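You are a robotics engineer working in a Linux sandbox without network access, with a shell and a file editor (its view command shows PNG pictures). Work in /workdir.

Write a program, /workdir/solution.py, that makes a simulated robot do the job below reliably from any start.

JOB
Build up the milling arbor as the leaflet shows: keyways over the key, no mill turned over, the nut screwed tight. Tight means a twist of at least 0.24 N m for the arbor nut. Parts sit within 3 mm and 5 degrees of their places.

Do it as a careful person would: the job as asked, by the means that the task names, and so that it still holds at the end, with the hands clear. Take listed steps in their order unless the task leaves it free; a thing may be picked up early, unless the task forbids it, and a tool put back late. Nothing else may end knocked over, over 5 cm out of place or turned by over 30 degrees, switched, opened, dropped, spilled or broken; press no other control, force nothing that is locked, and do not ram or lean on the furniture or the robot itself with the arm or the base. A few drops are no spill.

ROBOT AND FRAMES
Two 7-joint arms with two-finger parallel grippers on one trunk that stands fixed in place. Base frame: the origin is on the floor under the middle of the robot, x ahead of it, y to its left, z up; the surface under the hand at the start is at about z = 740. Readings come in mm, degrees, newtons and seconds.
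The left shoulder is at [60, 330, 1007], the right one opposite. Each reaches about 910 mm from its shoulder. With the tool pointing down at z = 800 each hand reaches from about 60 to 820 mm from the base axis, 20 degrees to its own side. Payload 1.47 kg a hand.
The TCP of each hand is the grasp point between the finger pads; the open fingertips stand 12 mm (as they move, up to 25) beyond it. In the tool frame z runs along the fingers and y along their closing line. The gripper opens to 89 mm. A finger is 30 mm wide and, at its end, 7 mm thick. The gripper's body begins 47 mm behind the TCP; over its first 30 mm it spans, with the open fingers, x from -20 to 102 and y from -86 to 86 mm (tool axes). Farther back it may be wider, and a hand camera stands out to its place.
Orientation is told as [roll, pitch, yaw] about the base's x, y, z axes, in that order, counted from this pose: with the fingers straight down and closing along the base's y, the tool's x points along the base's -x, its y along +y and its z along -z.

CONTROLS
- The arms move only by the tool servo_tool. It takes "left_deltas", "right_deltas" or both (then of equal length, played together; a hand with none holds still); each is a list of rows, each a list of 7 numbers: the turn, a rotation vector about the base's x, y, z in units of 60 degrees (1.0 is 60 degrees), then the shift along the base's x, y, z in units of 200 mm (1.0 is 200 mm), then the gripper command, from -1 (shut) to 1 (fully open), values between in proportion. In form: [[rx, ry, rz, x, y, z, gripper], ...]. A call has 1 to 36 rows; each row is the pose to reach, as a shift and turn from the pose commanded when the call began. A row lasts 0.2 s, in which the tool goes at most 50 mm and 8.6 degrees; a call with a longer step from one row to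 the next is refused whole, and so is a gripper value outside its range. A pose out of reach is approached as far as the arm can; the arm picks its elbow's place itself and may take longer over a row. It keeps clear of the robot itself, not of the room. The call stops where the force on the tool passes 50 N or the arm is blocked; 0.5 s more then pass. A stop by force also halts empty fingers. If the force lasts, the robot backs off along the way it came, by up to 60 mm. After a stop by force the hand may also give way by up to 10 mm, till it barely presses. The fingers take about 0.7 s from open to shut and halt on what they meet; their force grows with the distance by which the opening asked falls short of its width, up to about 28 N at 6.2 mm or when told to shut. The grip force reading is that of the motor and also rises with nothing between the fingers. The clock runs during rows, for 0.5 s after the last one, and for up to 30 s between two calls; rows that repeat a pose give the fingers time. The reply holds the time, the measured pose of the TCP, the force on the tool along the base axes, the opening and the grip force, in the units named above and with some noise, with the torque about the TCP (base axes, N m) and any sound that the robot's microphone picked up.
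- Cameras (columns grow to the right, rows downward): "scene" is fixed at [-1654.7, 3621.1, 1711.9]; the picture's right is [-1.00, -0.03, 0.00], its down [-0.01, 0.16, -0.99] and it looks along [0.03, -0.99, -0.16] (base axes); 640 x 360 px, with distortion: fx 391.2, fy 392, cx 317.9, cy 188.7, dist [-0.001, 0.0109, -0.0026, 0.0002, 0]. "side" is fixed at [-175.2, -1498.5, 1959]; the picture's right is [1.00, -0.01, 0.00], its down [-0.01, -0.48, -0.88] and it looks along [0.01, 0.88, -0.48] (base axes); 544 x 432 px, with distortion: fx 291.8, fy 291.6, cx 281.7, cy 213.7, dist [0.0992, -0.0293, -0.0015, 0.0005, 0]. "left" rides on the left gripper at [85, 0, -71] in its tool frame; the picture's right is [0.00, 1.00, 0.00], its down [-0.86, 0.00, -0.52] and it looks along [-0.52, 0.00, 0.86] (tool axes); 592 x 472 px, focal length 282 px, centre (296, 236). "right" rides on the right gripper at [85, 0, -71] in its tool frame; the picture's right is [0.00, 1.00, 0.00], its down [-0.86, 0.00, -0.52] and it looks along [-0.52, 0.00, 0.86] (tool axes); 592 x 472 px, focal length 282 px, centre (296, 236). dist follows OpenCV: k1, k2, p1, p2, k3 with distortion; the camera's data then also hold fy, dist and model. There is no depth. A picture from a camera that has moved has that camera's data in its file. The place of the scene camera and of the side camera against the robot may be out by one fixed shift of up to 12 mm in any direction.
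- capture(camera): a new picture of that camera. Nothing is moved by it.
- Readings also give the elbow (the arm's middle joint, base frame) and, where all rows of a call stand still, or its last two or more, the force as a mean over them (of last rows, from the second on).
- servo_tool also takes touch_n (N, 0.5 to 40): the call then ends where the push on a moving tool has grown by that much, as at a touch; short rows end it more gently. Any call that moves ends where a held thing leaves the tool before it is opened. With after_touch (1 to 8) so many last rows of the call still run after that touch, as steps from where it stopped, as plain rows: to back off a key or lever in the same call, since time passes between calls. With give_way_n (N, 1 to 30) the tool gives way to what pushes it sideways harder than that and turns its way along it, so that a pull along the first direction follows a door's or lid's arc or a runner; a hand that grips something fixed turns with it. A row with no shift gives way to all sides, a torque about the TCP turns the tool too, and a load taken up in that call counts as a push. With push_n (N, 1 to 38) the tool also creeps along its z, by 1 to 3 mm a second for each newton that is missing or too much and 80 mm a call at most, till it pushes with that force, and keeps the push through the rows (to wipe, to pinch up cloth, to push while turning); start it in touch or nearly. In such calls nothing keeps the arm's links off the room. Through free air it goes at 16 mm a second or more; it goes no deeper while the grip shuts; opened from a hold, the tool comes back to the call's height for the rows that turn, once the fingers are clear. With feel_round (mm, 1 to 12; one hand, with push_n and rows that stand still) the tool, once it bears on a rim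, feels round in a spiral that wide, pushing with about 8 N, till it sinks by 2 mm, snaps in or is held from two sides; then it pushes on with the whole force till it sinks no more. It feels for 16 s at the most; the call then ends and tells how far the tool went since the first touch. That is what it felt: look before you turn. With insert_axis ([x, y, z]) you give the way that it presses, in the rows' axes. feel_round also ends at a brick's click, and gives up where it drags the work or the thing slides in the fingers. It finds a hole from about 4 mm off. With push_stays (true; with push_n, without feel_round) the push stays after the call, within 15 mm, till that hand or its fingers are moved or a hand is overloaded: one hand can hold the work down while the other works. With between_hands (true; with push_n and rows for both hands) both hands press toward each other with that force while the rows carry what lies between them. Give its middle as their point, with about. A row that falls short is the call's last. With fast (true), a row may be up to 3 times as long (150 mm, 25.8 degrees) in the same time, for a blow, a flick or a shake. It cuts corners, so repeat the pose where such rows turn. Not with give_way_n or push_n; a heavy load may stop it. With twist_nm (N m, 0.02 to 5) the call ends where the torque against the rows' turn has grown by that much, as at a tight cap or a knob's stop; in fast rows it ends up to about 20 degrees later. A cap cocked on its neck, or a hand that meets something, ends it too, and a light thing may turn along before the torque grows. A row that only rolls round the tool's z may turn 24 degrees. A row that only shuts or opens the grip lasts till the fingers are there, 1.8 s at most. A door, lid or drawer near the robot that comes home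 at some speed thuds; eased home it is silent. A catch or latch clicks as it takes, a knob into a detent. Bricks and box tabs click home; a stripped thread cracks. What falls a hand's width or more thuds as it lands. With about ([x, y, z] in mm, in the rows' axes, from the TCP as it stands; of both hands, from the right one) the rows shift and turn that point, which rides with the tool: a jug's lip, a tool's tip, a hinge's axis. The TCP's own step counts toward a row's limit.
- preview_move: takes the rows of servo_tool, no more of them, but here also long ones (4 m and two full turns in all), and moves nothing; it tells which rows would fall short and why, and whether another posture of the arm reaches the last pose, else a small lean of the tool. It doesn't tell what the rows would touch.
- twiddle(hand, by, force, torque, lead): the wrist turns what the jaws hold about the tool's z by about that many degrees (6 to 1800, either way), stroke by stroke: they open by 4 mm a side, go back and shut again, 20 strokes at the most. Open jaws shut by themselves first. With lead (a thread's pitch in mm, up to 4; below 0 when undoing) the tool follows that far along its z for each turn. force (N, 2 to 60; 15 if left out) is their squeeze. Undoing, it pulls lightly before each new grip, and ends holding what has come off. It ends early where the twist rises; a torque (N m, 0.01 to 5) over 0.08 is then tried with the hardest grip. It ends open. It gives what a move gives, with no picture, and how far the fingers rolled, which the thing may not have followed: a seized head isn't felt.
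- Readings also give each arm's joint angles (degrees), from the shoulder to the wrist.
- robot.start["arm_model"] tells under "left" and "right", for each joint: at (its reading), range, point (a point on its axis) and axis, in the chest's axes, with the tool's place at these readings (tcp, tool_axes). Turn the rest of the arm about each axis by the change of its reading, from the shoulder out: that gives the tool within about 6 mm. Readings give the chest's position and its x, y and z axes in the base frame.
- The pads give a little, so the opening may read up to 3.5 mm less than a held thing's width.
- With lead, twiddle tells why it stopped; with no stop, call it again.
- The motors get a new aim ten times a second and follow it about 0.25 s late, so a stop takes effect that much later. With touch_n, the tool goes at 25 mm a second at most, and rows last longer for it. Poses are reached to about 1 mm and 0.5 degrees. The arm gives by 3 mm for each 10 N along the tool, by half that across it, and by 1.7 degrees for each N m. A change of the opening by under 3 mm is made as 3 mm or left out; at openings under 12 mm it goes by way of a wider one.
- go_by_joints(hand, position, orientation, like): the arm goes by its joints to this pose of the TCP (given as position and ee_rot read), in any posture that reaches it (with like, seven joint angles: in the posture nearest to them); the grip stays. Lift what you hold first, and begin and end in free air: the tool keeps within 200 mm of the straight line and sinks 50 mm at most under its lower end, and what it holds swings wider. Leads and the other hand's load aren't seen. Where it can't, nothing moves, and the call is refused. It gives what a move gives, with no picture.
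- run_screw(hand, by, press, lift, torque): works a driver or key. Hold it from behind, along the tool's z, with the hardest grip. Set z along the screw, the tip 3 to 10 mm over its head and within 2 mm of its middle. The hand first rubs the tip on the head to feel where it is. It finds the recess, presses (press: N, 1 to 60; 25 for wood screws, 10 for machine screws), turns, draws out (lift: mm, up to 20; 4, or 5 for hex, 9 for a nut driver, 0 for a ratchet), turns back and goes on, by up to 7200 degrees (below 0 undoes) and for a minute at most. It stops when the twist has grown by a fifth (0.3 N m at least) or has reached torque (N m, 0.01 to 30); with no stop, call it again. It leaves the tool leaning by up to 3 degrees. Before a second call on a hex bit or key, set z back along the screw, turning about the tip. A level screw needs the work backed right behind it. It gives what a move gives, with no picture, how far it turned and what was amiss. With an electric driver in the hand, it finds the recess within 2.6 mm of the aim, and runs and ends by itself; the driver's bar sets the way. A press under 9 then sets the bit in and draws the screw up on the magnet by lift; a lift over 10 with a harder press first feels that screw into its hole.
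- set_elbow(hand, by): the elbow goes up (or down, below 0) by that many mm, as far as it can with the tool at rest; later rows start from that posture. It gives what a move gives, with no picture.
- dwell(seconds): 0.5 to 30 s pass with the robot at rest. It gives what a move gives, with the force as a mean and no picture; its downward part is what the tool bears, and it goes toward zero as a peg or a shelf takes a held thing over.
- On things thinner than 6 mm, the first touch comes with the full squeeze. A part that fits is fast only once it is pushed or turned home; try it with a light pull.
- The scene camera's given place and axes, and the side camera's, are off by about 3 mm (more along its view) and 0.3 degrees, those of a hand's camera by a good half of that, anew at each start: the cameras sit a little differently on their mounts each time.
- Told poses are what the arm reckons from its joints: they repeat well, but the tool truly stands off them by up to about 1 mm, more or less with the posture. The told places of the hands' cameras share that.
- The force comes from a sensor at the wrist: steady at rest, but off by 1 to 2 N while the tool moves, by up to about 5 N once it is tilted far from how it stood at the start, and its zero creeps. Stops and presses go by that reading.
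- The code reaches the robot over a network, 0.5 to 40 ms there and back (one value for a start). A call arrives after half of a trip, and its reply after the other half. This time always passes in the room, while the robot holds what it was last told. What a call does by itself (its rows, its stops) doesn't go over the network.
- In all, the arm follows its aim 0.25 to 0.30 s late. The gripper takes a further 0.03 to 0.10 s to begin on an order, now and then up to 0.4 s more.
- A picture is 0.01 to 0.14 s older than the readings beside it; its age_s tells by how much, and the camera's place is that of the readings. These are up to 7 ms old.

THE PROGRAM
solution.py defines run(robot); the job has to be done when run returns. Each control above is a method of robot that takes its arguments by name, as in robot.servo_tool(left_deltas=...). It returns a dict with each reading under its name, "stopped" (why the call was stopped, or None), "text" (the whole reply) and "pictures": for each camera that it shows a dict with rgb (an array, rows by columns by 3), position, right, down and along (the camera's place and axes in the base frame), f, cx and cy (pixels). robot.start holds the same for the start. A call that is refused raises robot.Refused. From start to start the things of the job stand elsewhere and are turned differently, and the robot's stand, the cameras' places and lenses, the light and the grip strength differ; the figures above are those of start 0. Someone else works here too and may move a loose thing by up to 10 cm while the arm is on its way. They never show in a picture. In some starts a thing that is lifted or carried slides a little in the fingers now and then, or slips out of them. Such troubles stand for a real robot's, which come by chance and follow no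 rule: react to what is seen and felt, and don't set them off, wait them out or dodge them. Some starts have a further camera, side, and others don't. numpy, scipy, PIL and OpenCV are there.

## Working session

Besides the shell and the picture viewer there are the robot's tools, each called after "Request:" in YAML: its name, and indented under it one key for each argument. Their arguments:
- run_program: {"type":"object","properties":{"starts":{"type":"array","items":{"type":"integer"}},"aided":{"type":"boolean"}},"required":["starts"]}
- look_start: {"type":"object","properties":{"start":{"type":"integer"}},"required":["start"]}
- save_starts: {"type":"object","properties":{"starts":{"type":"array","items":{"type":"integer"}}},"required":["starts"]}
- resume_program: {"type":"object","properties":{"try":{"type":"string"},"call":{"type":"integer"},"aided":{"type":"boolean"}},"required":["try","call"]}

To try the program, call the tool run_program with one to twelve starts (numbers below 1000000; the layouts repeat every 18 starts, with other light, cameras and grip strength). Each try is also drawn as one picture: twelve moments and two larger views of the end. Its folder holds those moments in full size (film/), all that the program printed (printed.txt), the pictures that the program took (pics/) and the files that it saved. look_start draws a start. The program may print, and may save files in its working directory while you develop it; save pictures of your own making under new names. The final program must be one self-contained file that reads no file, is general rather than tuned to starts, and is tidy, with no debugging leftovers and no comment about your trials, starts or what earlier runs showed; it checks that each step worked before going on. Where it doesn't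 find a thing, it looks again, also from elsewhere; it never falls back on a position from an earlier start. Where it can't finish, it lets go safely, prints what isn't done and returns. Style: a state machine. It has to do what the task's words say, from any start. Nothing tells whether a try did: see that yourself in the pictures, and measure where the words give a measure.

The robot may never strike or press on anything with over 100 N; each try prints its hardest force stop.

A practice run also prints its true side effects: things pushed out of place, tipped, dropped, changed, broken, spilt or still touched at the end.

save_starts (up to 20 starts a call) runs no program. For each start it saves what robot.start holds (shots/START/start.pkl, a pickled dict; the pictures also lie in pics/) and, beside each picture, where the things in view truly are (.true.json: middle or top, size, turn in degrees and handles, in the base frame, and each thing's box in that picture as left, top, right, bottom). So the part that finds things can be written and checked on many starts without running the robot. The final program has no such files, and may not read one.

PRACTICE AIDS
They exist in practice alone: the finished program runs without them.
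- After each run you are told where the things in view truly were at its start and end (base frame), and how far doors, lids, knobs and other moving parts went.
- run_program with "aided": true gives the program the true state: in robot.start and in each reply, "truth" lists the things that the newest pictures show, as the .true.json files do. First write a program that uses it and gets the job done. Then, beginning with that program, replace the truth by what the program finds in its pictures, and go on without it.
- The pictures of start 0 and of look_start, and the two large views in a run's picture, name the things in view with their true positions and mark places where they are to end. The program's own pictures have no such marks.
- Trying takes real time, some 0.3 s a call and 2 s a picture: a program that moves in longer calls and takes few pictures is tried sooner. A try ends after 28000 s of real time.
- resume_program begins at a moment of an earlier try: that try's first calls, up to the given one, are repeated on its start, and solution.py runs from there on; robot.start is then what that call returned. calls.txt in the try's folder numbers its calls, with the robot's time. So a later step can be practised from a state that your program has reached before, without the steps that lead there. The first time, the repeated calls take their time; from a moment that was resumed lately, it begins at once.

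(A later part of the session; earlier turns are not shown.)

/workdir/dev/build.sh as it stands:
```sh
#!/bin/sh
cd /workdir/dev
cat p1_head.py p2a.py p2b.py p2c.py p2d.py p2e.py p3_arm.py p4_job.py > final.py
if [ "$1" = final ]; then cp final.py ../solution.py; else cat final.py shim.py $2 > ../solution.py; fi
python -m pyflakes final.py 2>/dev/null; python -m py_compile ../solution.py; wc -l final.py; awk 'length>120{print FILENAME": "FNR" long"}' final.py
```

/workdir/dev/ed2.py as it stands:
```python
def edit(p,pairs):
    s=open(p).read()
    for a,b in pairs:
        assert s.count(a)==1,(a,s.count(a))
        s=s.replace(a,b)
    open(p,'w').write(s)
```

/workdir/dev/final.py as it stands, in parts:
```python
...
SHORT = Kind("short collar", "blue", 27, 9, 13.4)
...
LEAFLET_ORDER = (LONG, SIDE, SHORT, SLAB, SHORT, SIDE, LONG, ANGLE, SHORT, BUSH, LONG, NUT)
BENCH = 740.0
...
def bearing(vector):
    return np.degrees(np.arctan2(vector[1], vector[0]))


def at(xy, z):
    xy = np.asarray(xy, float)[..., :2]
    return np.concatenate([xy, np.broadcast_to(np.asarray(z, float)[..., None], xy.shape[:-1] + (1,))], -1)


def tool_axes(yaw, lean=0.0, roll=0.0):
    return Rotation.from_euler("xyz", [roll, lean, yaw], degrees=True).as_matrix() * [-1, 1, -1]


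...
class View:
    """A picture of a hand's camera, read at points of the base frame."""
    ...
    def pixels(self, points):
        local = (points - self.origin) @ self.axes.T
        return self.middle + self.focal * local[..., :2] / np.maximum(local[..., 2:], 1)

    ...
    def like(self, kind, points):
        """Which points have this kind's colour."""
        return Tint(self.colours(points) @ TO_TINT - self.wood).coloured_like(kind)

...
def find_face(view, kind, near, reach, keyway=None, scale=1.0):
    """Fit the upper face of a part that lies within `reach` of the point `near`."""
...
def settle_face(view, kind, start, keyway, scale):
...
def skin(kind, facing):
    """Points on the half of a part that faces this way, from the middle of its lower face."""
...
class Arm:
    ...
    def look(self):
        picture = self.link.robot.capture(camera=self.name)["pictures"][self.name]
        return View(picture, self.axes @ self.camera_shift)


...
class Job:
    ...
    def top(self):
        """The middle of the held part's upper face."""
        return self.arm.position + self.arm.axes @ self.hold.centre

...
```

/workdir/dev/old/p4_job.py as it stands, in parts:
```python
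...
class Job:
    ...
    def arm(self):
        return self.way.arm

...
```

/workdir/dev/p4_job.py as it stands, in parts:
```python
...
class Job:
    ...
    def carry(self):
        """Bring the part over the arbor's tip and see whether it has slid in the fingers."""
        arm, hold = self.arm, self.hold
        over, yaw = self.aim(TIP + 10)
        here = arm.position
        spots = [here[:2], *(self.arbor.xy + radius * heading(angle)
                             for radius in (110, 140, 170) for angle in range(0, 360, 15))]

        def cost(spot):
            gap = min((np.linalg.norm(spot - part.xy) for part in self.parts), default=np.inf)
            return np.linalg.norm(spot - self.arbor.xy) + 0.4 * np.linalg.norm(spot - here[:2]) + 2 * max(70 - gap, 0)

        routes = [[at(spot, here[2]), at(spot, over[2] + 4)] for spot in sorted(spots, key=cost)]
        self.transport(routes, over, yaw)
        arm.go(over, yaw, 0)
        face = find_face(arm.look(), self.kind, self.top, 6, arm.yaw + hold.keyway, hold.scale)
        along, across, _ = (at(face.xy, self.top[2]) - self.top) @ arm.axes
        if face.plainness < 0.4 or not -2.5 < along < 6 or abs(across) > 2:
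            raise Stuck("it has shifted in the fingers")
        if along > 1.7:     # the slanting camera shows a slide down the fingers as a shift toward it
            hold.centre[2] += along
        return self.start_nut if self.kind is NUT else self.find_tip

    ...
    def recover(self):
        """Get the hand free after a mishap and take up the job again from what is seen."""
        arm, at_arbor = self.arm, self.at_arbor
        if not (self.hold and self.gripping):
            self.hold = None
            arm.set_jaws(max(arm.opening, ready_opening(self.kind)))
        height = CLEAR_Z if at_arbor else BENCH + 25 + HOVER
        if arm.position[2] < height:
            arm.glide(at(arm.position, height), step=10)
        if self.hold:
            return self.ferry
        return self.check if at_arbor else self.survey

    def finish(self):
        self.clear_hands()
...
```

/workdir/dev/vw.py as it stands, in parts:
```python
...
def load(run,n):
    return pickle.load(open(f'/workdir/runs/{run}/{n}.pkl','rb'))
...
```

```bash
cd /workdir/dev; grep -n "^class Face" -A8 final.py; sed -n '/^def face_outline/,/^class Lie/p' final.py | head -0; awk '/^class View/,/^class Lie/' final.py | sed -n 24,150p; python - <<'E'
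import cv2, numpy as np, json, glob
D='/workdir/runs/058_start1064/pics/'; L=[]; prev=None
for f in sorted(glob.glob(D+'*.png')):
    j=json.load(open(f[:-4]+'.json')); p=np.array(j['position'])
    if prev and prev[1][2]<845 and 1040<p[2]<1056: L.append((prev[0],f,p))
    prev=(f,p)
print([(a[-13:-4],b[-13:-4],p.round().tolist()) for a,b,p in L])
sel=[L[i] for i in (2,4,8,9,12)]
def crop(f):
    c=cv2.resize(cv2.imread(f)[215:345,231:361],None,fx=2.4,fy=2.4,interpolation=cv2.INTER_CUBIC); cv2.putText(c,f.split('/')[-1][:-4],(5,20),0,.6,(0,255,255),2); return c
cv2.imwrite('/workdir/dev/v_1064.png',np.vstack([np.hstack([crop(s[k]) for s in sel]) for k in (0,1)]))
E
```

```text
234:class Face:
235-    """The upper face of a part as a picture shows it."""
236-    xy: np.ndarray
237-    scale: float                # apparent size at the assumed height
238-    keyway: float
239-    plainness: float            # of its outline
240-    upside_down: bool
241-
242-

    def like(self, kind, points):
        """Which points have this kind's colour."""
        return Tint(self.colours(points) @ TO_TINT - self.wood).coloured_like(kind)

    def shows(self, points, opening=0.0):
        """Which points lie in the picture above the fingers, or between them at this opening."""
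        column, row = np.moveaxis(self.pixels(points), -1, 0)
        clear = (row < CLEAR_ROWS) | (np.abs(column - self.middle[0]) < 1.05 * opening)
        return (column > 1) & (column < self.tone.shape[1] - 2) & (row > 1) & clear

    def edge(self, points, normals):
        """How plainly each piece of an outline shows; the axis before the last runs along the piece."""
        reach = 0.9 * np.linalg.norm(points.reshape(-1, 3)[0] - self.origin) / self.focal
        step = self.colours(points + reach * normals) - self.colours(points - reach * normals)
        return np.sqrt(np.linalg.norm(step.mean(-2), axis=-1) + 0.03)


def circle(radius, pieces=24, start=0.0, sweep=360.0):
    """An outline about the origin: points and normals, three to a piece."""
    angles = start + sweep * (np.arange(3 * pieces) + 0.5).reshape(-1, 3) / (3 * pieces)
    return at(radius * heading(angles), 0), at(heading(angles), 0)


def line(start, end, pieces=1):
    start, end = np.array(start, float), np.array(end, float)
    shares = (np.arange(3 * pieces) + 0.5).reshape(-1, 3, 1) / (3 * pieces)
    points = at(start + shares * (end - start), 0)
    return points, np.broadcast_to(at(heading(bearing(end - start) + 90), 0), points.shape)


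def joined(*outlines):
    return tuple(np.concatenate(arrays) for arrays in zip(*outlines))


def turned(outline, angle):
    cos, sin = heading(angle)
    return tuple(array @ np.array([[cos, sin, 0], [-sin, cos, 0], [0, 0, 1]]) for array in outline)


def square_grid(reach, step):
    ticks = np.arange(-reach, reach + step / 2, step)
    return np.stack(np.meshgrid(ticks, ticks, indexing="ij"), -1)


def climb(score, start, steps):
    """The nearest peak of a score."""
    start = np.array(start, float)
    simplex = np.vstack([start, start + np.diag(steps)])
    options = {"initial_simplex": simplex, "xatol": 0.02, "fatol": 1e-4}
    return optimize.minimize(lambda x: -score(x), start, method="Nelder-Mead", options=options).x


# ---------------------------------------------------------------- a part from near

KEYWAY = joined(line((8.4, -2.4), (10.4, -2.4)), line((10.4, -2.4), (10.4, 2.4), 2), line((10.4, 2.4), (8.4, 2.4)))


def rim(kind):
    """The outer edge of the upper face, with the keyway along x."""
    if not kind.teeth:
        return circle(kind.face)
    pitch = 360 / kind.teeth
    shares = np.array([-0.03, 0.0, 0.2, 0.55, 0.82])
    radii = kind.face * np.array([0.83, 1.0, 1.0, 0.925, 0.83])
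    corners = radii[:, None] * heading(kind.hand * (kind.first_tooth + pitch * shares))
    tooth = joined(*(line(a, b) for a, b in zip(corners, corners[1:])))
    return joined(*(turned(tooth, pitch * n) for n in range(kind.teeth)))


@dataclass
class Face:
    """The upper face of a part as a picture shows it."""
    xy: np.ndarray
    scale: float                # apparent size at the assumed height
    keyway: float
    plainness: float            # of its outline
    upside_down: bool


def find_face(view, kind, near, reach, keyway=None, scale=1.0):
    """Fit the upper face of a part that lies within `reach` of the point `near`."""
    bore = circle(kind.bore)
    round_edges = bore if kind.teeth else joined(bore, rim(kind))
    spots = near + at(square_grid(reach, 0.6), 0)
    coarse = view.edge(spots[:, :, None, None] + scale * round_edges[0], round_edges[1]).mean(-1)
    peaks = coarse == ndimage.maximum_filter(coarse, 5)
    sides = [kind, UNDERSIDES[kind]] if kind.teeth and keyway is None else [kind]

    def best(starts):
        faces = [settle_face(view, side, start, keyway, scale) for side in sides for start in starts]
        return max(faces, key=lambda face: face.plainness)

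    face = best(spots[peaks][np.argsort(-coarse[peaks])[:3]])
    return best([at(face.xy, near[2])]) if len(sides) > 1 else face


def settle_face(view, kind, start, keyway, scale):
    def seen(outline, x, y, size, angle=0.0):
        points, normals = turned(outline, angle)
        return view.edge([x, y, start[2]] + size * points, normals).mean()

    bore, outer = circle(kind.bore, 22, 18, 324), rim(kind)
    edges = circle(kind.bore) if kind.teeth else joined(circle(kind.bore), outer)
    x, y, size = climb(lambda v: seen(edges, *v) - 20 * (v[2] - scale) ** 2, [*start[:2], scale], [0.4, 0.4, 0.02])
    if kind is NUT:
        return Face(np.array([x, y]), size, 0.0, seen(edges, x, y, size), False)
    angles = np.arange(0.0, 360, 3) if keyway is None else keyway + np.arange(-30.0, 31, 3)
    scores = np.array([seen(KEYWAY, x, y, size, angle) + bool(kind.teeth) * seen(outer, x, y, size, angle)
                       for angle in angles])

    def whole(v):
        return 0.4 * seen(bore, *v) + 0.4 * seen(outer, *v) + 0.2 * seen(KEYWAY, *v)

    fit = climb(whole, [x, y, size, angles[scores.argmax()]], [0.3, 0.3, 0.015, 2.0])
    return Face(fit[:2], fit[2], wrap(fit[3]), whole(fit), kind.hand < 0)


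@dataclass
class Lie:
[('/070_left', '/076_left', [540.0, -71.0, 1050.0]), ('100_right', '106_right', [676.0, -6.0, 1048.0]), ('/130_left', '/136_left', [636.0, 74.0, 1050.0]), ('/171_left', '/177_left', [505.0, 17.0, 1050.0]), ('/197_left', '/202_left', [540.0, 71.0, 1051.0]), ('225_right', '232_right', [674.0, -14.0, 1048.0]), ('/254_left', '/261_left', [503.0, 9.0, 1051.0]), ('/280_left', '/287_left', [621.0, 82.0, 1048.0]), ('/322_left', '/327_left', [676.0, 14.0, 1051.0]), ('/344_left', '/349_left', [674.0, 16.0, 1052.0]), ('/366_left', '/371_left', [676.0, 16.0, 1051.0]), ('/388_left', '/393_left', [675.0, 15.0, 1052.0]), ('/410_left', '/415_left', [676.0, 15.0, 1051.0]), ('/432_left', '/437_left', [676.0, 16.0, 1051.0]), ('/454_left', '/459_left', [675.0, 17.0, 1051.0]), ('/476_left', '/481_left', [675.0, 14.0, 1051.0]), ('/498_left', '/503_left', [675.0, 17.0, 1050.0]), ('/520_left', '/525_left', [675.0, 17.0, 1051.0]), ('/541_left', '/547_left', [675.0, 18.0, 1052.0]), ('/563_left', '/568_left', [674.0, 18.0, 1051.0]), ('/585_left', '/590_left', [674.0, 16.0, 1051.0])]
```

View /workdir/dev/v_1064.png

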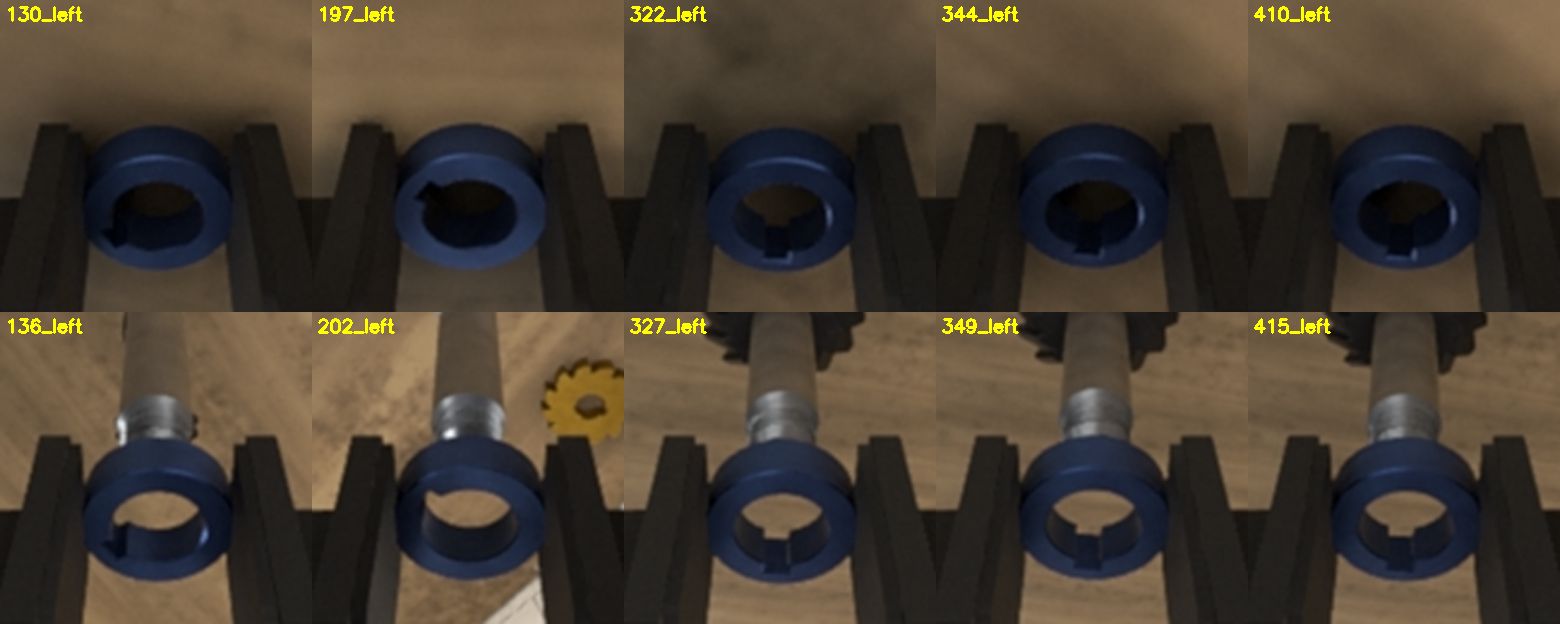

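```bash
cd /workdir/dev; md5sum ../solution.py final.py; cat > hold1.py <<'E'
import cv2, numpy as np, json, glob, sys
from final import *
np.set_printoptions(precision=1,suppress=True)
def load(f):
    j=json.load(open(f[:-4]+'.json')); j={a:(np.array(b) if isinstance(b,list) else b) for a,b in j.items()}; j['rgb']=cv2.imread(f)[...,::-1].copy()
    v=View(j,np.zeros(3))
    C=np.array([[0,1,0],[-.857,0,-.515],[-.515,0,.857]])
    axes=v.axes.T@C; tcp=v.origin-axes@[85.5,0,-70.7]
    return v,axes,tcp
if __name__=='__main__':
  D='/workdir/runs/058_start1064/pics/'
  for a,b in ((130,136),(197,202),(322,327),(344,349),(410,415)):
    v,A,T=load(D+'%03d_left.png'%a); k=SHORT
    f=find_face(v,k,at(T,BENCH+k.height),6); c=(at(f.xy,BENCH+k.height)-T)@A
    w,B,U=load(D+'%03d_left.png'%b); top=U+B@c
    dy=bearing(-B[:,0])-bearing(-A[:,0])
    g=find_face(w,k,top,6,f.keyway+dy,f.scale); h=settle_face(w,k,top,f.keyway+dy,f.scale)
    print(a,c,'pl %.2f'%f.plainness,'| free',(at(g.xy,top[2])-top)@B,'pl %.2f sc %.3f'%(g.plainness,g.scale/f.scale),'| in place',(at(h.xy,top[2])-top)@B,'pl %.2f sc %.3f'%(h.plainness,h.scale/f.scale))
E
python hold1.py; grep -h "= find_face carry" ../runs/0[23]*/log.txt | wc -l;  grep -B1 -h "MISHAP carry.*shifted" ../runs/0[23]*/log.txt | cut -c1-200 | head -20
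```

```text
ec5ad87033debee5fa3b111938906ba0  ../solution.py
ec5ad87033debee5fa3b111938906ba0  final.py
130 [-2.2  0.3 17.3] pl 0.83 | free [ 0.5 -0.   0. ] pl 0.77 sc 1.000 | in place [ 0.5 -0.   0. ] pl 0.77 sc 1.000
197 [-1.6  0.4 17.1] pl 0.90 | free [ 0.2 -0.1 -0. ] pl 0.69 sc 1.008 | in place [ 0.2 -0.1 -0. ] pl 0.69 sc 1.008
322 [-2.3  0.2 17.1] pl 0.75 | free [ 7.7  0.  -0. ] pl 0.70 sc 0.943 | in place [ 0.1  0.2 -0. ] pl 0.68 sc 1.037
344 [-1.2  0.1 17. ] pl 0.84 | free [7.6 0.2 0. ] pl 0.69 sc 0.945 | in place [-0.1  0.2 -0. ] pl 0.68 sc 1.027
410 [-1.5  0.2 17. ] pl 0.85 | free [ 7.6  0.1 -0. ] pl 0.71 sc 0.946 | in place [-0.1  0.2  0. ] pl 0.68 sc 1.029
340
= find_face carry short collar [597.82 -53.25] sc 0.912 kw 179.3 pl 0.77  off [ 7.21 -2.89] TRUE ([591.0, -51.0, 959.0], 'kw', -179.0, 'tilt', 0)
MISHAP carry short collar it has shifted in the fingers [591.3 -50.6 980.1] bottom 953.8
--
= find_face carry short collar [636.35   6.34] sc 0.916 kw -161.7 pl 0.64  off [-3.16  6.77] TRUE ([639.0, 0.0, 960.0], 'kw', 1.0, 'tilt', 180)
MISHAP carry short collar it has shifted in the fingers [639.4  -0.1 980.4] bottom 954.8
--
= find_face carry short collar [645.74  97.16] sc 0.914 kw 178.6 pl 0.67  off [ 6.33 -2.41] TRUE ([639.0, 100.0, 958.0], 'kw', -180.0, 'tilt', 0)
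MISHAP carry short collar it has shifted in the fingers [639.6  99.5 980.9] bottom 954.2
```

```bash
cd /workdir/dev; cat > hold2.py <<'E'
import pickle,glob,cv2,numpy as np
from final import *
from multiprocessing import Pool
np.set_printoptions(precision=1,suppress=True)
def one(f):
    out=[]
    try: R=pickle.load(open(f,'rb'))
    except Exception: return out
    for r in R:
        if r.get('tag')!='carry' or not r.get('hold'): continue
        p=dict(r['pic']); p['rgb']=cv2.imdecode(p['rgb'],1) if p['rgb'].ndim==1 else p['rgb']; h=r['hand']; d=r['read']
        roll,lean,yaw=d[h+'_ee_rot']; A=tool_axes(yaw,lean,roll); c,kw,sc=r['hold']; k=LEAFLET_ORDER[r['done']]
        top=np.array(d[h+'_position'])+A@c; v=View(p,A@r['shift'])
        g=find_face(v,k,top,6,yaw+kw,sc); s=settle_face(v,k,top,yaw+kw,sc)
        T=[t for t in r['truth'] or [] if t['name']==k.name and t['centre'][2]>935]
        dz=top[2]-T[0]['foot_top_z'][1] if T else np.nan
        out.append((f.split('/')[-2],k.name,((at(g.xy,top[2])-top)@A)[:2],g.plainness,((at(s.xy,top[2])-top)@A)[:2],s.plainness,dz,T and T[0]['tilt']))
    return out
if __name__=='__main__':
    F=sorted(glob.glob('/workdir/runs/0[2-5]*/rec.pkl'))
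    with Pool(2) as P: O=sum(P.map(one,F),[])
    print(len(F),len(O))
    for o in O:
        if np.abs(o[2]).max()>1.6 or np.abs(o[4]).max()>1.6: print(o[0],o[1],'free',o[2],'%.2f'%o[3],'in place',o[4],'%.2f'%o[5],'true sink %.1f'%o[6],'tilt',o[7])
    for k in set(o[1] for o in O): print(k,np.round(sorted(o[5]*100 for o in O if o[1]==k)[:4]))
E
time python hold2.py; grep -h "= gauge_tip" ../runs/0[2-5]*/log.txt | awk '{print $NF}' | sort -n | head -5 | tr '\n' ' '
```

```text
23 139
020_start51 short collar free [ 3.7 -0.2] 0.85 in place [-1.9  0.4] 0.55 true sink 3.5 tilt 1
020_start51 short collar free [1.9 0.1] 0.76 in place [ 1.9 -0. ] 0.77 true sink 1.8 tilt 0
020_start54 side mill free [ 5.5 -0.1] 0.75 in place [ 0.3 -0.6] 0.42 true sink 6.2 tilt 0
034_start82 side mill free [ 4.6 -0.5] 0.73 in place [ 1.5 -1.7] 0.47 true sink 3.9 tilt 0
049_start1040 long collar free [-0.3 -2.5] 0.83 in place [-0.4 -2.4] 0.84 true sink -0.4 tilt 0
049_start1040 long collar free [ 0.6 -2.5] 0.77 in place [ 0.6 -2.5] 0.77 true sink -0.2 tilt 0
049_start1040 long collar free [-0.  -2.6] 0.73 in place [-0.4 -1.6] 0.65 true sink -0.9 tilt 0
long collar [65. 68. 71. 73.]
arbor nut [61. 65. 67. 70.]
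side mill [42. 47. 63. 64.]
running bush [84. 86. 87. 93.]
short collar [55. 66. 69. 70.]
angle mill [69. 71. 77. 79.]
slab mill [66. 71. 81. 84.]
0.56894714 0.58722115 0.5878874 0.5940723 0.61865664 
real	0m12.055s
user	0m20.987s
sys	0m0.448s
```

```bash
cd /workdir/dev; cp final.py old/final_058.py; python - <<'E'
from ed2 import edit
edit('p4_job.py',[
('''        face = find_face(arm.look(), self.kind, self.top, 6, arm.yaw + hold.keyway, hold.scale)
''','''        view, keyway = arm.look(), arm.yaw + hold.keyway
        face = settle_face(view, self.kind, self.top, keyway, hold.scale)
        slid = find_face(view, self.kind, self.top, 6, keyway, hold.scale)
        if slid.plainness > face.plainness + 0.15:      # the lower face, seen through the bore, fits about as well
            face = slid
'''),
('''        if self.hold:
            return self.ferry
        return self.check if at_arbor else self.survey
''','''        if self.hold:
            self.failed.append(self.way)
            return self.ferry
        return self.check if at_arbor else self.survey
'''),
])
E
./build.sh final; md5sum ../solution.py; cat > hold3.py <<'E'
from hold1 import *
from multiprocessing import Pool
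def one(D):
    prev=None; out=[]
    for f in sorted(glob.glob(D+'/pics/*.png')):
        if 'scene' in f or 'side' in f: continue
        p=np.array(json.load(open(f[:-4]+'.json'))['position'])
        if prev and prev[1][2]<845 and 1040<p[2]<1056:
            v,A,T=load(prev[0]); k=SHORT
            if v.like(SHORT, at(T, BENCH) + skin(k, bearing(-A[:,0]) + 180)).mean() > 0.7:
                a=find_face(v,k,at(T,BENCH+k.height),6); c=(at(a.xy,BENCH+k.height)-T)@A
                w,B,U=load(f); top=U+B@c; dy=bearing(-B[:,0])-bearing(-A[:,0])
                h=settle_face(w,k,top,a.keyway+dy,a.scale); g=settle_face(w,k,top+B@[7.6,0,0],a.keyway+dy,a.scale)
                if abs(a.scale-1)<.1 and a.plainness>.6: out.append((round(g.plainness-h.plainness,2),round(h.plainness,2),round(float(np.linalg.norm(h.xy-top[:2])),1)))
        prev=(f,p)
    return out
if __name__=='__main__':
    with Pool(2) as P: O=np.array(sum(P.map(one,sorted(glob.glob('/workdir/runs/05[48]_*'))),[]))
    np.set_printoptions(precision=2); print(len(O),'lower face less upper',np.sort(O[:,0])[-20:],'upper min',np.sort(O[:,1])[:4],'off max',np.sort(O[:,2])[-4:])
E
python hold3.py
```

```text
1541 final.py
a809f9f252a2501a1d4e9b8593a7b65f  ../solution.py
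83 lower face less upper [-0.04 -0.03 -0.03 -0.03 -0.02 -0.02 -0.02  0.01  0.01  0.02  0.02  0.02
  0.02  0.02  0.02  0.02  0.03  0.03  0.03  0.03] upper min [0.6  0.63 0.66 0.68] off max [0.5 0.5 0.6 0.6]
```

Request:
run_program:
  starts: [1064]

```text
start 1064: the program ran to its end; ended at 1011 s after 425 calls; force stops 0; side effects: none; picture: runs/059_start1064/film.png
truly, at the start (base frame, mm): long collar middle [707.0, 312.0, 748.0], turned 37.0 degrees; side mill middle [714.0, -60.0, 745.0], turned 100.0 degrees; short collar middle [482.0, 69.0, 744.0], turned -128.0 degrees; slab mill middle [449.0, -3.0, 750.0], turned 52.0 degrees; short collar middle [386.0, 48.0, 744.0], turned 143.0 degrees; side mill middle [694.0, -401.0, 745.0], turned -85.0 degrees; long collar middle [714.0, 126.0, 748.0], turned 0.0 degrees; angle mill middle [516.0, -120.0, 745.0], turned -150.0 degrees; short collar middle [780.0, 256.0, 744.0], turned -17.0 degrees; running bush middle [545.0, -411.0, 751.0], turned -23.0 degrees; long collar middle [489.0, 352.0, 748.0], turned 96.0 degrees; arbor nut middle [622.0, 186.0, 747.0], turned -147.0 degrees
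truly, at the end (base frame, mm): side mill middle [590.0, 0.0, 855.0], turned -90.0 degrees; slab mill middle [590.0, 0.0, 831.0], turned -88.0 degrees; side mill middle [590.0, 0.0, 807.0], turned -91.0 degrees; long collar middle [590.0, 0.0, 926.0], turned -90.0 degrees; angle mill middle [590.0, 0.0, 881.0], turned -92.0 degrees; short collar middle [590.0, 0.0, 891.0], turned -89.0 degrees; running bush middle [590.0, 0.0, 907.0], turned -90.0 degrees; arbor nut middle [590.0, 0.0, 941.0], turned -65.0 degrees
The arbor is built up and its nut is tightened with 0.25 N m.
```

Request:
run_program:
  starts: [1072,1073,1074,1075,1076,1077,1078,1079,1080,1081,1082,1083]

```text
start 1072: the program ran to its end; ended at 964 s after 418 calls; force stops 0; side effects: none; picture: runs/060_start1072/film.png
truly, at the start (base frame, mm): long collar middle [546.0, 414.0, 748.0], turned -55.0 degrees; side mill middle [664.0, 183.0, 745.0], turned 18.0 degrees; short collar middle [633.0, 328.0, 744.0], turned 70.0 degrees; slab mill middle [632.0, -271.0, 750.0], turned -13.0 degrees; short collar middle [541.0, 311.0, 744.0], turned -18.0 degrees; side mill middle [570.0, -115.0, 745.0], turned -67.0 degrees; long collar middle [639.0, 483.0, 748.0], turned -126.0 degrees; angle mill middle [653.0, -154.0, 745.0], turned -164.0 degrees; short collar middle [682.0, 110.0, 744.0], turned 119.0 degrees; running bush middle [770.0, -149.0, 751.0], turned 3.0 degrees; long collar middle [446.0, 237.0, 748.0], turned 47.0 degrees; arbor nut middle [554.0, 207.0, 747.0], turned 7.0 degrees
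truly, at the end (base frame, mm): side mill middle [590.0, 100.0, 855.0], turned -92.0 degrees; slab mill middle [590.0, 100.0, 831.0], turned -91.0 degrees; side mill middle [590.0, 100.0, 807.0], turned -91.0 degrees; long collar middle [590.0, 100.0, 926.0], turned -91.0 degrees; angle mill middle [590.0, 100.0, 881.0], turned -92.0 degrees; short collar middle [590.0, 100.0, 891.0], turned -90.0 degrees; running bush middle [590.0, 100.0, 907.0], turned -90.0 degrees; arbor nut middle [590.0, 100.0, 941.0], turned 3.0 degrees; cover nut middle [570.0, -580.0, 747.0], turned 90.0 degrees
side mill: it is not where it was seen
The arbor is built up and its nut is tightened with 0.25 N m.

start 1073: the program ran to its end; ended at 1012 s after 441 calls; force stops 0; side effects: none; picture: runs/060_start1073/film.png
truly, at the start (base frame, mm): long collar middle [686.0, 8.0, 748.0], turned -53.0 degrees; side mill middle [766.0, -61.0, 745.0], turned -63.0 degrees; short collar middle [587.0, 459.0, 744.0], turned 24.0 degrees; slab mill middle [629.0, -174.0, 750.0], turned -69.0 degrees; short collar middle [692.0, 351.0, 744.0], turned 123.0 degrees; side mill middle [559.0, -304.0, 745.0], turned -26.0 degrees; long collar middle [562.0, 150.0, 748.0], turned -125.0 degrees; angle mill middle [613.0, -8.0, 745.0], turned -8.0 degrees; short collar middle [600.0, 297.0, 744.0], turned 107.0 degrees; running bush middle [405.0, -88.0, 751.0], turned 160.0 degrees; long collar middle [628.0, 230.0, 748.0], turned -139.0 degrees; arbor nut middle [597.0, 370.0, 747.0], turned -88.0 degrees
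truly, at the end (base frame, mm): side mill middle [640.0, 100.0, 855.0], turned -91.0 degrees; short collar middle [640.0, 100.0, 891.0], turned -88.0 degrees; slab mill middle [640.0, 100.0, 831.0], turned -92.0 degrees; side mill middle [640.0, 100.0, 807.0], turned -88.0 degrees; long collar middle [640.0, 100.0, 926.0], turned -90.0 degrees; angle mill middle [640.0, 100.0, 881.0], turned -90.0 degrees; running bush middle [640.0, 100.0, 907.0], turned -89.0 degrees; arbor nut middle [640.0, 100.0, 941.0], turned 2.0 degrees; cover nut middle [620.0, -580.0, 747.0], turned 90.0 degrees
The arbor is built up and its nut is tightened with 0.30 N m.

start 1074: the program ran to its end; ended at 924 s after 388 calls; force stops 0; side effects: none; picture: runs/060_start1074/film.png
truly, at the start (base frame, mm): long collar middle [654.0, 338.0, 748.0], turned -99.0 degrees; side mill middle [555.0, 66.0, 745.0], turned 17.0 degrees; short collar middle [713.0, 228.0, 744.0], turned -14.0 degrees; slab mill middle [709.0, -7.0, 750.0], turned 151.0 degrees; short collar middle [709.0, 311.0, 744.0], turned -177.0 degrees; side mill middle [505.0, -216.0, 745.0], turned 178.0 degrees; long collar middle [499.0, 255.0, 748.0], turned 11.0 degrees; angle mill middle [561.0, -121.0, 745.0], turned -16.0 degrees; short collar middle [478.0, 365.0, 744.0], turned -143.0 degrees; running bush middle [691.0, -243.0, 751.0], turned 69.0 degrees; long collar middle [679.0, 415.0, 748.0], turned -142.0 degrees; arbor nut middle [607.0, 255.0, 747.0], turned -99.0 degrees
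truly, at the end (base frame, mm): side mill middle [640.0, 100.0, 855.0], turned -92.0 degrees; slab mill middle [640.0, 100.0, 831.0], turned -91.0 degrees; side mill middle [640.0, 100.0, 807.0], turned -91.0 degrees; angle mill middle [640.0, 100.0, 881.0], turned -92.0 degrees; running bush middle [640.0, 100.0, 907.0], turned -91.0 degrees; long collar middle [640.0, 100.0, 926.0], turned -90.0 degrees; arbor nut middle [640.0, 100.0, 941.0], turned -12.0 degrees; cover nut middle [620.0, -580.0, 747.0], turned 90.0 degrees
The arbor is built up and its nut is tightened with 0.25 N m.

start 1075: the program ran to its end; ended at 951 s after 423 calls; force stops 0; side effects: none; picture: runs/060_start1075/film.png
truly, at the start (base frame, mm): long collar middle [417.0, 57.0, 748.0], turned -11.0 degrees; side mill middle [483.0, -52.0, 745.0], turned -145.0 degrees; short collar middle [634.0, 313.0, 744.0], turned 46.0 degrees; slab mill middle [477.0, 171.0, 750.0], turned -156.0 degrees; short collar middle [488.0, 246.0, 744.0], turned 70.0 degrees; side mill middle [686.0, -167.0, 745.0], turned -155.0 degrees; long collar middle [674.0, 122.0, 748.0], turned -10.0 degrees; angle mill middle [620.0, -86.0, 745.0], turned -173.0 degrees; short collar middle [444.0, 508.0, 744.0], turned 93.0 degrees; running bush middle [522.0, 87.0, 751.0], turned -158.0 degrees; long collar middle [591.0, 483.0, 748.0], turned 70.0 degrees; arbor nut middle [565.0, 394.0, 747.0], turned -6.0 degrees
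truly, at the end (base frame, mm): side mill middle [590.0, 150.0, 807.0], turned -90.0 degrees; slab mill middle [590.0, 150.0, 831.0], turned -90.0 degrees; side mill middle [590.0, 150.0, 855.0], turned -90.0 degrees; long collar middle [590.0, 150.0, 926.0], turned -90.0 degrees; angle mill middle [590.0, 150.0, 881.0], turned -92.0 degrees; running bush middle [590.0, 150.0, 907.0], turned -90.0 degrees; arbor nut middle [590.0, 150.0, 941.0], turned 91.0 degrees; cover nut middle [570.0, -530.0, 747.0], turned 90.0 degrees; wear plate middle [560.0, -660.0, 759.0], turned -90.0 degrees; cover nut middle [640.0, -530.0, 747.0], turned 90.0 degrees; plate rest middle [560.0, -660.0, 748.0], turned -90.0 degrees
side mill: it is not where it was seen
short collar: the left hand lost its load
The arbor is built up and its nut is tightened with 0.25 N m.

start 1076: the program ran to its end; ended at 1076 s after 492 calls; force stops 0; side effects: none; picture: runs/060_start1076/film.png
truly, at the start (base frame, mm): long collar middle [713.0, 281.0, 748.0], turned 139.0 degrees; side mill middle [556.0, -431.0, 745.0], turned -22.0 degrees; short collar middle [730.0, 131.0, 744.0], turned -30.0 degrees; slab mill middle [717.0, -412.0, 750.0], turned -163.0 degrees; short collar middle [671.0, 19.0, 744.0], turned -101.0 degrees; side mill middle [376.0, -250.0, 745.0], turned 108.0 degrees; long collar middle [688.0, -44.0, 748.0], turned 172.0 degrees; angle mill middle [596.0, -221.0, 745.0], turned -99.0 degrees; short collar middle [588.0, 65.0, 744.0], turned 36.0 degrees; running bush middle [500.0, -181.0, 751.0], turned -36.0 degrees; long collar middle [378.0, 244.0, 748.0], turned 39.0 degrees; arbor nut middle [468.0, -31.0, 747.0], turned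 -152.0 degrees
truly, at the end (base frame, mm): long collar middle [590.0, -50.0, 926.0], turned -88.0 degrees; side mill middle [590.0, -50.0, 855.0], turned -91.0 degrees; short collar middle [590.0, -50.0, 891.0], turned -88.0 degrees; slab mill middle [590.0, -50.0, 831.0], turned -91.0 degrees; side mill middle [590.0, -50.0, 807.0], turned -88.0 degrees; angle mill middle [590.0, -50.0, 881.0], turned -92.0 degrees; running bush middle [590.0, -50.0, 907.0], turned -87.0 degrees; arbor nut middle [590.0, -50.0, 941.0], turned -94.0 degrees
long collar: it is not where it was seen
long collar: the left hand lost its load
angle mill: the right hand lost its load
long collar: the left hand lost its load
The arbor is built up and its nut is tightened with 0.30 N m.

start 1077: the program ran to its end; ended at 1061 s after 475 calls; force stops 0; side effects: none; picture: runs/060_start1077/film.png
truly, at the start (base frame, mm): long collar middle [357.0, 216.0, 748.0], turned -130.0 degrees; side mill middle [437.0, 176.0, 745.0], turned 3.0 degrees; short collar middle [465.0, 43.0, 744.0], turned 1.0 degrees; slab mill middle [668.0, 37.0, 750.0], turned 88.0 degrees; short collar middle [585.0, 367.0, 744.0], turned -93.0 degrees; side mill middle [702.0, -45.0, 745.0], turned -28.0 degrees; long collar middle [587.0, 118.0, 748.0], turned -157.0 degrees; angle mill middle [418.0, -86.0, 745.0], turned -29.0 degrees; short collar middle [587.0, -147.0, 744.0], turned 71.0 degrees; running bush middle [639.0, -351.0, 751.0], turned -26.0 degrees; long collar middle [641.0, 148.0, 748.0], turned 103.0 degrees; arbor nut middle [728.0, 64.0, 747.0], turned -49.0 degrees
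truly, at the end (base frame, mm): long collar middle [590.0, 0.0, 926.0], turned -91.0 degrees; side mill middle [590.0, 0.0, 807.0], turned -91.0 degrees; slab mill middle [590.0, 0.0, 831.0], turned -92.0 degrees; short collar middle [590.0, 0.0, 891.0], turned -89.0 degrees; side mill middle [590.0, 0.0, 855.0], turned -91.0 degrees; angle mill middle [590.0, 0.0, 881.0], turned -92.0 degrees; running bush middle [590.0, 0.0, 907.0], turned -90.0 degrees; arbor nut middle [590.0, 0.0, 941.0], turned 73.0 degrees
The arbor is built up and its nut is tightened with 0.25 N m.

start 1078: the program ran to its end; ended at 1007 s after 443 calls; force stops 0; side effects: none; picture: runs/060_start1078/film.png
truly, at the start (base frame, mm): long collar middle [669.0, 93.0, 748.0], turned -130.0 degrees; side mill middle [459.0, 74.0, 745.0], turned 93.0 degrees; short collar middle [752.0, 246.0, 744.0], turned -46.0 degrees; slab mill middle [569.0, 23.0, 750.0], turned 88.0 degrees; short collar middle [615.0, 419.0, 744.0], turned -96.0 degrees; side mill middle [653.0, -132.0, 745.0], turned 7.0 degrees; long collar middle [675.0, 176.0, 748.0], turned -85.0 degrees; angle mill middle [749.0, 132.0, 745.0], turned -60.0 degrees; short collar middle [457.0, 251.0, 744.0], turned 47.0 degrees; running bush middle [684.0, -240.0, 751.0], turned 31.0 degrees; long collar middle [638.0, 306.0, 748.0], turned -149.0 degrees; arbor nut middle [460.0, 376.0, 747.0], turned 23.0 degrees
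truly, at the end (base frame, mm): side mill middle [590.0, 150.0, 807.0], turned -91.0 degrees; slab mill middle [590.0, 150.0, 831.0], turned -91.0 degrees; side mill middle [590.0, 150.0, 855.0], turned -91.0 degrees; long collar middle [590.0, 150.0, 926.0], turned -90.0 degrees; angle mill middle [590.0, 150.0, 881.0], turned -91.0 degrees; running bush middle [590.0, 150.0, 907.0], turned -89.0 degrees; arbor nut middle [590.0, 150.0, 941.0], turned 112.0 degrees; cover nut middle [570.0, -530.0, 747.0], turned 90.0 degrees; wear plate middle [560.0, -660.0, 759.0], turned -90.0 degrees; cover nut middle [640.0, -530.0, 747.0], turned 90.0 degrees; plate rest middle [560.0, -660.0, 748.0], turned -90.0 degrees
long collar: it is not where it was seen
angle mill: the left hand lost its load
The arbor is built up and its nut is tightened with 0.30 N m.

start 1079: the program ran to its end; ended at 1095 s after 490 calls; force stops 0; side effects: none; picture: runs/060_start1079/film.png
truly, at the start (base frame, mm): long collar middle [537.0, 103.0, 748.0], turned 119.0 degrees; side mill middle [644.0, 37.0, 745.0], turned -159.0 degrees; short collar middle [790.0, -47.0, 744.0], turned 155.0 degrees; slab mill middle [520.0, -126.0, 750.0], turned 125.0 degrees; short collar middle [704.0, -38.0, 744.0], turned -31.0 degrees; side mill middle [761.0, -262.0, 745.0], turned -134.0 degrees; long collar middle [596.0, 301.0, 748.0], turned -117.0 degrees; angle mill middle [499.0, -357.0, 745.0], turned 92.0 degrees; short collar middle [516.0, -14.0, 744.0], turned 18.0 degrees; running bush middle [593.0, -227.0, 751.0], turned -3.0 degrees; long collar middle [666.0, 111.0, 748.0], turned -150.0 degrees; arbor nut middle [485.0, 121.0, 747.0], turned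 89.0 degrees
truly, at the end (base frame, mm): side mill middle [640.0, -100.0, 807.0], turned -90.0 degrees; slab mill middle [640.0, -100.0, 831.0], turned -92.0 degrees; side mill middle [640.0, -100.0, 855.0], turned -91.0 degrees; long collar middle [640.0, -100.0, 926.0], turned -90.0 degrees; angle mill middle [640.0, -100.0, 881.0], turned -92.0 degrees; running bush middle [640.0, -100.0, 907.0], turned -89.0 degrees; arbor nut middle [640.0, -100.0, 941.0], turned -139.0 degrees
short collar: the fingers have no room beside it
running bush: the right hand lost its load
The arbor is built up and its nut is tightened with 0.25 N m.

start 1080: the program ran to its end; ended at 1136 s after 475 calls; force stops 0; side effects: none; picture: runs/060_start1080/film.png
truly, at the start (base frame, mm): long collar middle [701.0, 177.0, 748.0], turned 25.0 degrees; side mill middle [718.0, -254.0, 745.0], turned -160.0 degrees; short collar middle [436.0, 153.0, 744.0], turned 65.0 degrees; slab mill middle [446.0, -62.0, 750.0], turned 153.0 degrees; short collar middle [498.0, 34.0, 744.0], turned -45.0 degrees; side mill middle [731.0, -168.0, 745.0], turned 152.0 degrees; long collar middle [507.0, 94.0, 748.0], turned -115.0 degrees; angle mill middle [652.0, -143.0, 745.0], turned -175.0 degrees; short collar middle [723.0, 7.0, 744.0], turned -46.0 degrees; running bush middle [645.0, -421.0, 751.0], turned -14.0 degrees; long collar middle [771.0, 322.0, 748.0], turned -4.0 degrees; arbor nut middle [602.0, 192.0, 747.0], turned -124.0 degrees
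truly, at the end (base frame, mm): side mill middle [590.0, 0.0, 807.0], turned -91.0 degrees; slab mill middle [590.0, 0.0, 831.0], turned -90.0 degrees; side mill middle [590.0, 0.0, 855.0], turned -90.0 degrees; angle mill middle [590.0, 0.0, 881.0], turned -92.0 degrees; short collar middle [590.0, 0.0, 891.0], turned -90.0 degrees; running bush middle [590.0, 0.0, 907.0], turned -91.0 degrees; long collar middle [590.0, 0.0, 926.0], turned -90.0 degrees; arbor nut middle [590.0, 0.0, 941.0], turned 78.0 degrees
arbor nut: it is not on the arbor
The arbor is built up and its nut is tightened with 0.30 N m.

start 1081: the program ran to its end; ended at 908 s after 392 calls; force stops 0; side effects: none; picture: runs/060_start1081/film.png
truly, at the start (base frame, mm): long collar middle [416.0, 366.0, 748.0], turned -177.0 degrees; side mill middle [661.0, 299.0, 745.0], turned 5.0 degrees; short collar middle [673.0, 152.0, 744.0], turned 144.0 degrees; slab mill middle [554.0, -4.0, 750.0], turned 71.0 degrees; short collar middle [745.0, 490.0, 744.0], turned -146.0 degrees; side mill middle [723.0, 64.0, 745.0], turned -137.0 degrees; long collar middle [734.0, 369.0, 748.0], turned 96.0 degrees; angle mill middle [462.0, 210.0, 745.0], turned 37.0 degrees; short collar middle [555.0, 270.0, 744.0], turned 25.0 degrees; running bush middle [647.0, 49.0, 751.0], turned 76.0 degrees; long collar middle [642.0, 447.0, 748.0], turned 102.0 degrees; arbor nut middle [470.0, 485.0, 747.0], turned -131.0 degrees
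truly, at the end (base frame, mm): side mill middle [590.0, 150.0, 807.0], turned -91.0 degrees; short collar middle [590.0, 150.0, 891.0], turned -89.0 degrees; slab mill middle [590.0, 150.0, 831.0], turned -92.0 degrees; side mill middle [590.0, 150.0, 855.0], turned -92.0 degrees; long collar middle [590.0, 150.0, 926.0], turned -90.0 degrees; angle mill middle [590.0, 150.0, 881.0], turned -91.0 degrees; running bush middle [590.0, 150.0, 907.0], turned -90.0 degrees; arbor nut middle [590.0, 150.0, 941.0], turned -35.0 degrees; cover nut middle [570.0, -530.0, 747.0], turned 90.0 degrees; wear plate middle [560.0, -660.0, 759.0], turned -90.0 degrees; cover nut middle [640.0, -530.0, 747.0], turned 90.0 degrees; plate rest middle [560.0, -660.0, 748.0], turned -90.0 degrees
The arbor is built up and its nut is tightened with 0.30 N m.

start 1082: the program ran to its end; ended at 940 s after 386 calls; force stops 0; side effects: none; picture: runs/060_start1082/film.png
truly, at the start (base frame, mm): long collar middle [707.0, 312.0, 748.0], turned 37.0 degrees; side mill middle [714.0, -60.0, 745.0], turned 100.0 degrees; short collar middle [482.0, 69.0, 744.0], turned -128.0 degrees; slab mill middle [449.0, -3.0, 750.0], turned 52.0 degrees; short collar middle [386.0, 48.0, 744.0], turned 143.0 degrees; side mill middle [694.0, -401.0, 745.0], turned -85.0 degrees; long collar middle [714.0, 126.0, 748.0], turned 0.0 degrees; angle mill middle [516.0, -120.0, 745.0], turned -150.0 degrees; short collar middle [780.0, 256.0, 744.0], turned -17.0 degrees; running bush middle [545.0, -411.0, 751.0], turned -23.0 degrees; long collar middle [489.0, 352.0, 748.0], turned 96.0 degrees; arbor nut middle [622.0, 186.0, 747.0], turned -147.0 degrees
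truly, at the end (base frame, mm): side mill middle [590.0, 0.0, 855.0], turned -90.0 degrees; slab mill middle [590.0, 0.0, 831.0], turned -88.0 degrees; side mill middle [590.0, 0.0, 807.0], turned -91.0 degrees; long collar middle [590.0, 0.0, 926.0], turned -89.0 degrees; angle mill middle [590.0, 0.0, 881.0], turned -92.0 degrees; short collar middle [590.0, 0.0, 891.0], turned -89.0 degrees; running bush middle [590.0, 0.0, 907.0], turned -89.0 degrees; arbor nut middle [590.0, 0.0, 941.0], turned -63.0 degrees
The arbor is built up and its nut is tightened with 0.30 N m.

start 1083: the program ran to its end; ended at 967 s after 418 calls; force stops 0; side effects: none; picture: runs/060_start1083/film.png
truly, at the start (base frame, mm): long collar middle [455.0, -117.0, 748.0], turned 117.0 degrees; side mill middle [768.0, -408.0, 745.0], turned 84.0 degrees; short collar middle [738.0, 166.0, 744.0], turned -20.0 degrees; slab mill middle [591.0, -330.0, 750.0], turned 48.0 degrees; short collar middle [544.0, 223.0, 744.0], turned -20.0 degrees; side mill middle [431.0, -366.0, 745.0], turned 50.0 degrees; long collar middle [544.0, 292.0, 748.0], turned 110.0 degrees; angle mill middle [487.0, -238.0, 745.0], turned 92.0 degrees; short collar middle [708.0, -60.0, 744.0], turned 151.0 degrees; running bush middle [611.0, -227.0, 751.0], turned 160.0 degrees; long collar middle [452.0, 91.0, 748.0], turned -94.0 degrees; arbor nut middle [671.0, 303.0, 747.0], turned -65.0 degrees
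truly, at the end (base frame, mm): side mill middle [590.0, -50.0, 855.0], turned -91.0 degrees; short collar middle [590.0, -50.0, 891.0], turned -90.0 degrees; slab mill middle [590.0, -50.0, 831.0], turned -90.0 degrees; side mill middle [590.0, -50.0, 807.0], turned -90.0 degrees; long collar middle [590.0, -50.0, 926.0], turned -90.0 degrees; angle mill middle [590.0, -50.0, 881.0], turned -90.0 degrees; running bush middle [590.0, -50.0, 907.0], turned -90.0 degrees; arbor nut middle [590.0, -50.0, 941.0], turned 9.0 degrees
long collar: it is not where it was seen
The arbor is built up and its nut is tightened with 0.30 N m.
```

```bash
cd /workdir/dev; python - <<'E'
import cv2, numpy as np, json, glob
from hold1 import *
AX={1072:(590,100),1073:(640,100),1074:(640,100),1075:(590,150),1076:(590,-50),1077:(590,0),1078:(590,150),1079:(640,-100),1080:(590,0),1081:(590,150),1082:(590,0),1083:(590,-50)}
ims=[]
for s,xy in AX.items():
    for f in sorted(glob.glob(f'/workdir/runs/060_start{s}/pics/*.png'))[::-1]:
        p=json.load(open(f[:-4]+'.json'))['position']
        if 1050<p[2]<1065: break
    v,A,T=load(f); c=v.pixels(at(np.array(xy,float),880)).astype(int); im=cv2.imread(f)
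    im=cv2.resize(im[c[1]-85:c[1]+95,c[0]-45:c[0]+45],None,fx=2.5,fy=2.5,interpolation=cv2.INTER_CUBIC); im=(255*(im/255)**.7).astype(np.uint8)
    cv2.putText(im,str(s),(5,20),0,.6,(0,255,255),2); ims.append(im)
cv2.imwrite('v_060.png',np.vstack([np.hstack(ims[:6]),np.hstack(ims[6:])]))
F=sorted(glob.glob('/workdir/runs/060_start1080/pics/*.png'))[-22:]; ims=[]
for f in F:
    p=json.load(open(f[:-4]+'.json'))['position']; print(f.split('/')[-1],p,end='; ')
    if p[2]<1100:
        im=cv2.resize(cv2.imread(f)[100:400,146:446],None,fx=1,fy=1); cv2.putText(im,f.split('/')[-1][:-4],(5,20),0,.6,(0,255,255),2); ims.append(im)
ims=ims[-8:]; cv2.imwrite('v_1080.png',np.vstack([np.hstack(ims[:4]),np.hstack(ims[4:])]))
E
tail -95 ../runs/060_start1080/calls.txt | awk '{printf "%s:%s:%s ",$1,$2,substr($4,1,3)}'
```

```text
403_right.png [466.3, 6.9, 1056.9]; 406_right.png [574.7, -0.1, 995.4]; 412_left.png [757.6, 409.1, 867.2]; 416_left.png [856.6, 322.6, 872.7]; 422_left.png [858.0, 322.7, 835.8]; 427_left.png [600.9, -86.0, 1050.0]; 435_left.png [464.3, -6.3, 1056.4]; 438_left.png [575.5, 0.0, 995.3]; 444_left.png [688.0, 188.4, 871.7]; 449_left.png [688.2, 192.4, 835.6]; 454_left.png [664.4, -45.8, 1049.8]; 474_left.png [464.5, -6.6, 1056.8]; 478_left.png [560.0, 356.7, 1151.7]; 480_left.png [559.9, 162.1, 1150.1]; 482_left.png [559.8, -27.0, 1149.9]; 485_right.png [559.9, -354.3, 1149.9]; 487_right.png [559.5, -165.2, 1150.5]; 489_right.png [559.1, 25.3, 1149.9]; 494_left.png [647.2, 137.6, 871.6]; 499_left.png [649.9, 141.5, 835.3]; 504_left.png [662.1, -44.9, 1048.6]; 530_left.png [464.6, -6.3, 1057.0]; 381:704.7:ser 382:706.5:ser 383:708.2:ser 384:709.6:ser 385:713.1:ser 386:713.1:cap 387:716.5:ser 388:717.9:ser 389:717.9:cap 390:719.3:ser 391:720.6:ser 392:722.8:go_ 393:725.2:ser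 394:725.2:cap 395:726.4:ser 396:729.0:ser 397:730.1:ser 398:731.7:ser 399:731.7:cap 400:733.3:ser 401:735.2:ser 402:737.4:ser 403:739.4:ser 404:739.4:cap 405:740.5:ser 406:742.4:ser 407:762.9:twi 408:764.2:ser 409:793.9:twi 410:799.1:ser 411:810.9:twi 412:812.1:ser 413:824.5:twi 414:825.7:ser 415:839.6:twi 416:841.4:ser 417:843.7:twi 418:844.9:ser 419:846.4:ser 420:847.6:ser 421:852.5:ser 422:852.5:cap 423:853.9:ser 424:855.4:go_ 425:855.4:cap 426:856.6:go_ 427:856.6:cap 428:858.0:go_ 429:858.0:cap 430:860.6:go_ 431:862.1:go_ 432:862.1:cap 433:864.2:go_ 434:864.2:cap 435:865.5:go_ 436:865.6:cap 437:869.1:go_ 438:872.0:go_ 439:874.8:ser 440:876.3:ser 441:876.3:cap 442:877.6:ser 443:880.2:ser 444:881.3:ser 445:882.7:ser 446:882.7:cap 447:884.3:ser 448:889.1:ser 449:891.2:ser 450:893.2:ser 451:893.2:cap 452:894.4:ser 453:896.7:ser 454:938.1:twi 455:939.2:ser 456:993.8:twi 457:994.9:ser 458:1048.5:twi 459:1049.7:ser 460:1062.2:twi 461:1063.8:ser 462:1078.3:twi 463:1080.3:ser 464:1093.6:twi 465:1095.0:ser 466:1108.3:twi 467:1109.7:ser 468:1123.7:twi 469:1125.1:ser 470:1126.2:ser 471:1127.4:ser 472:1132.3:ser 473:1132.3:cap 474:1133.7:ser 475:1136.2:go_ 
```

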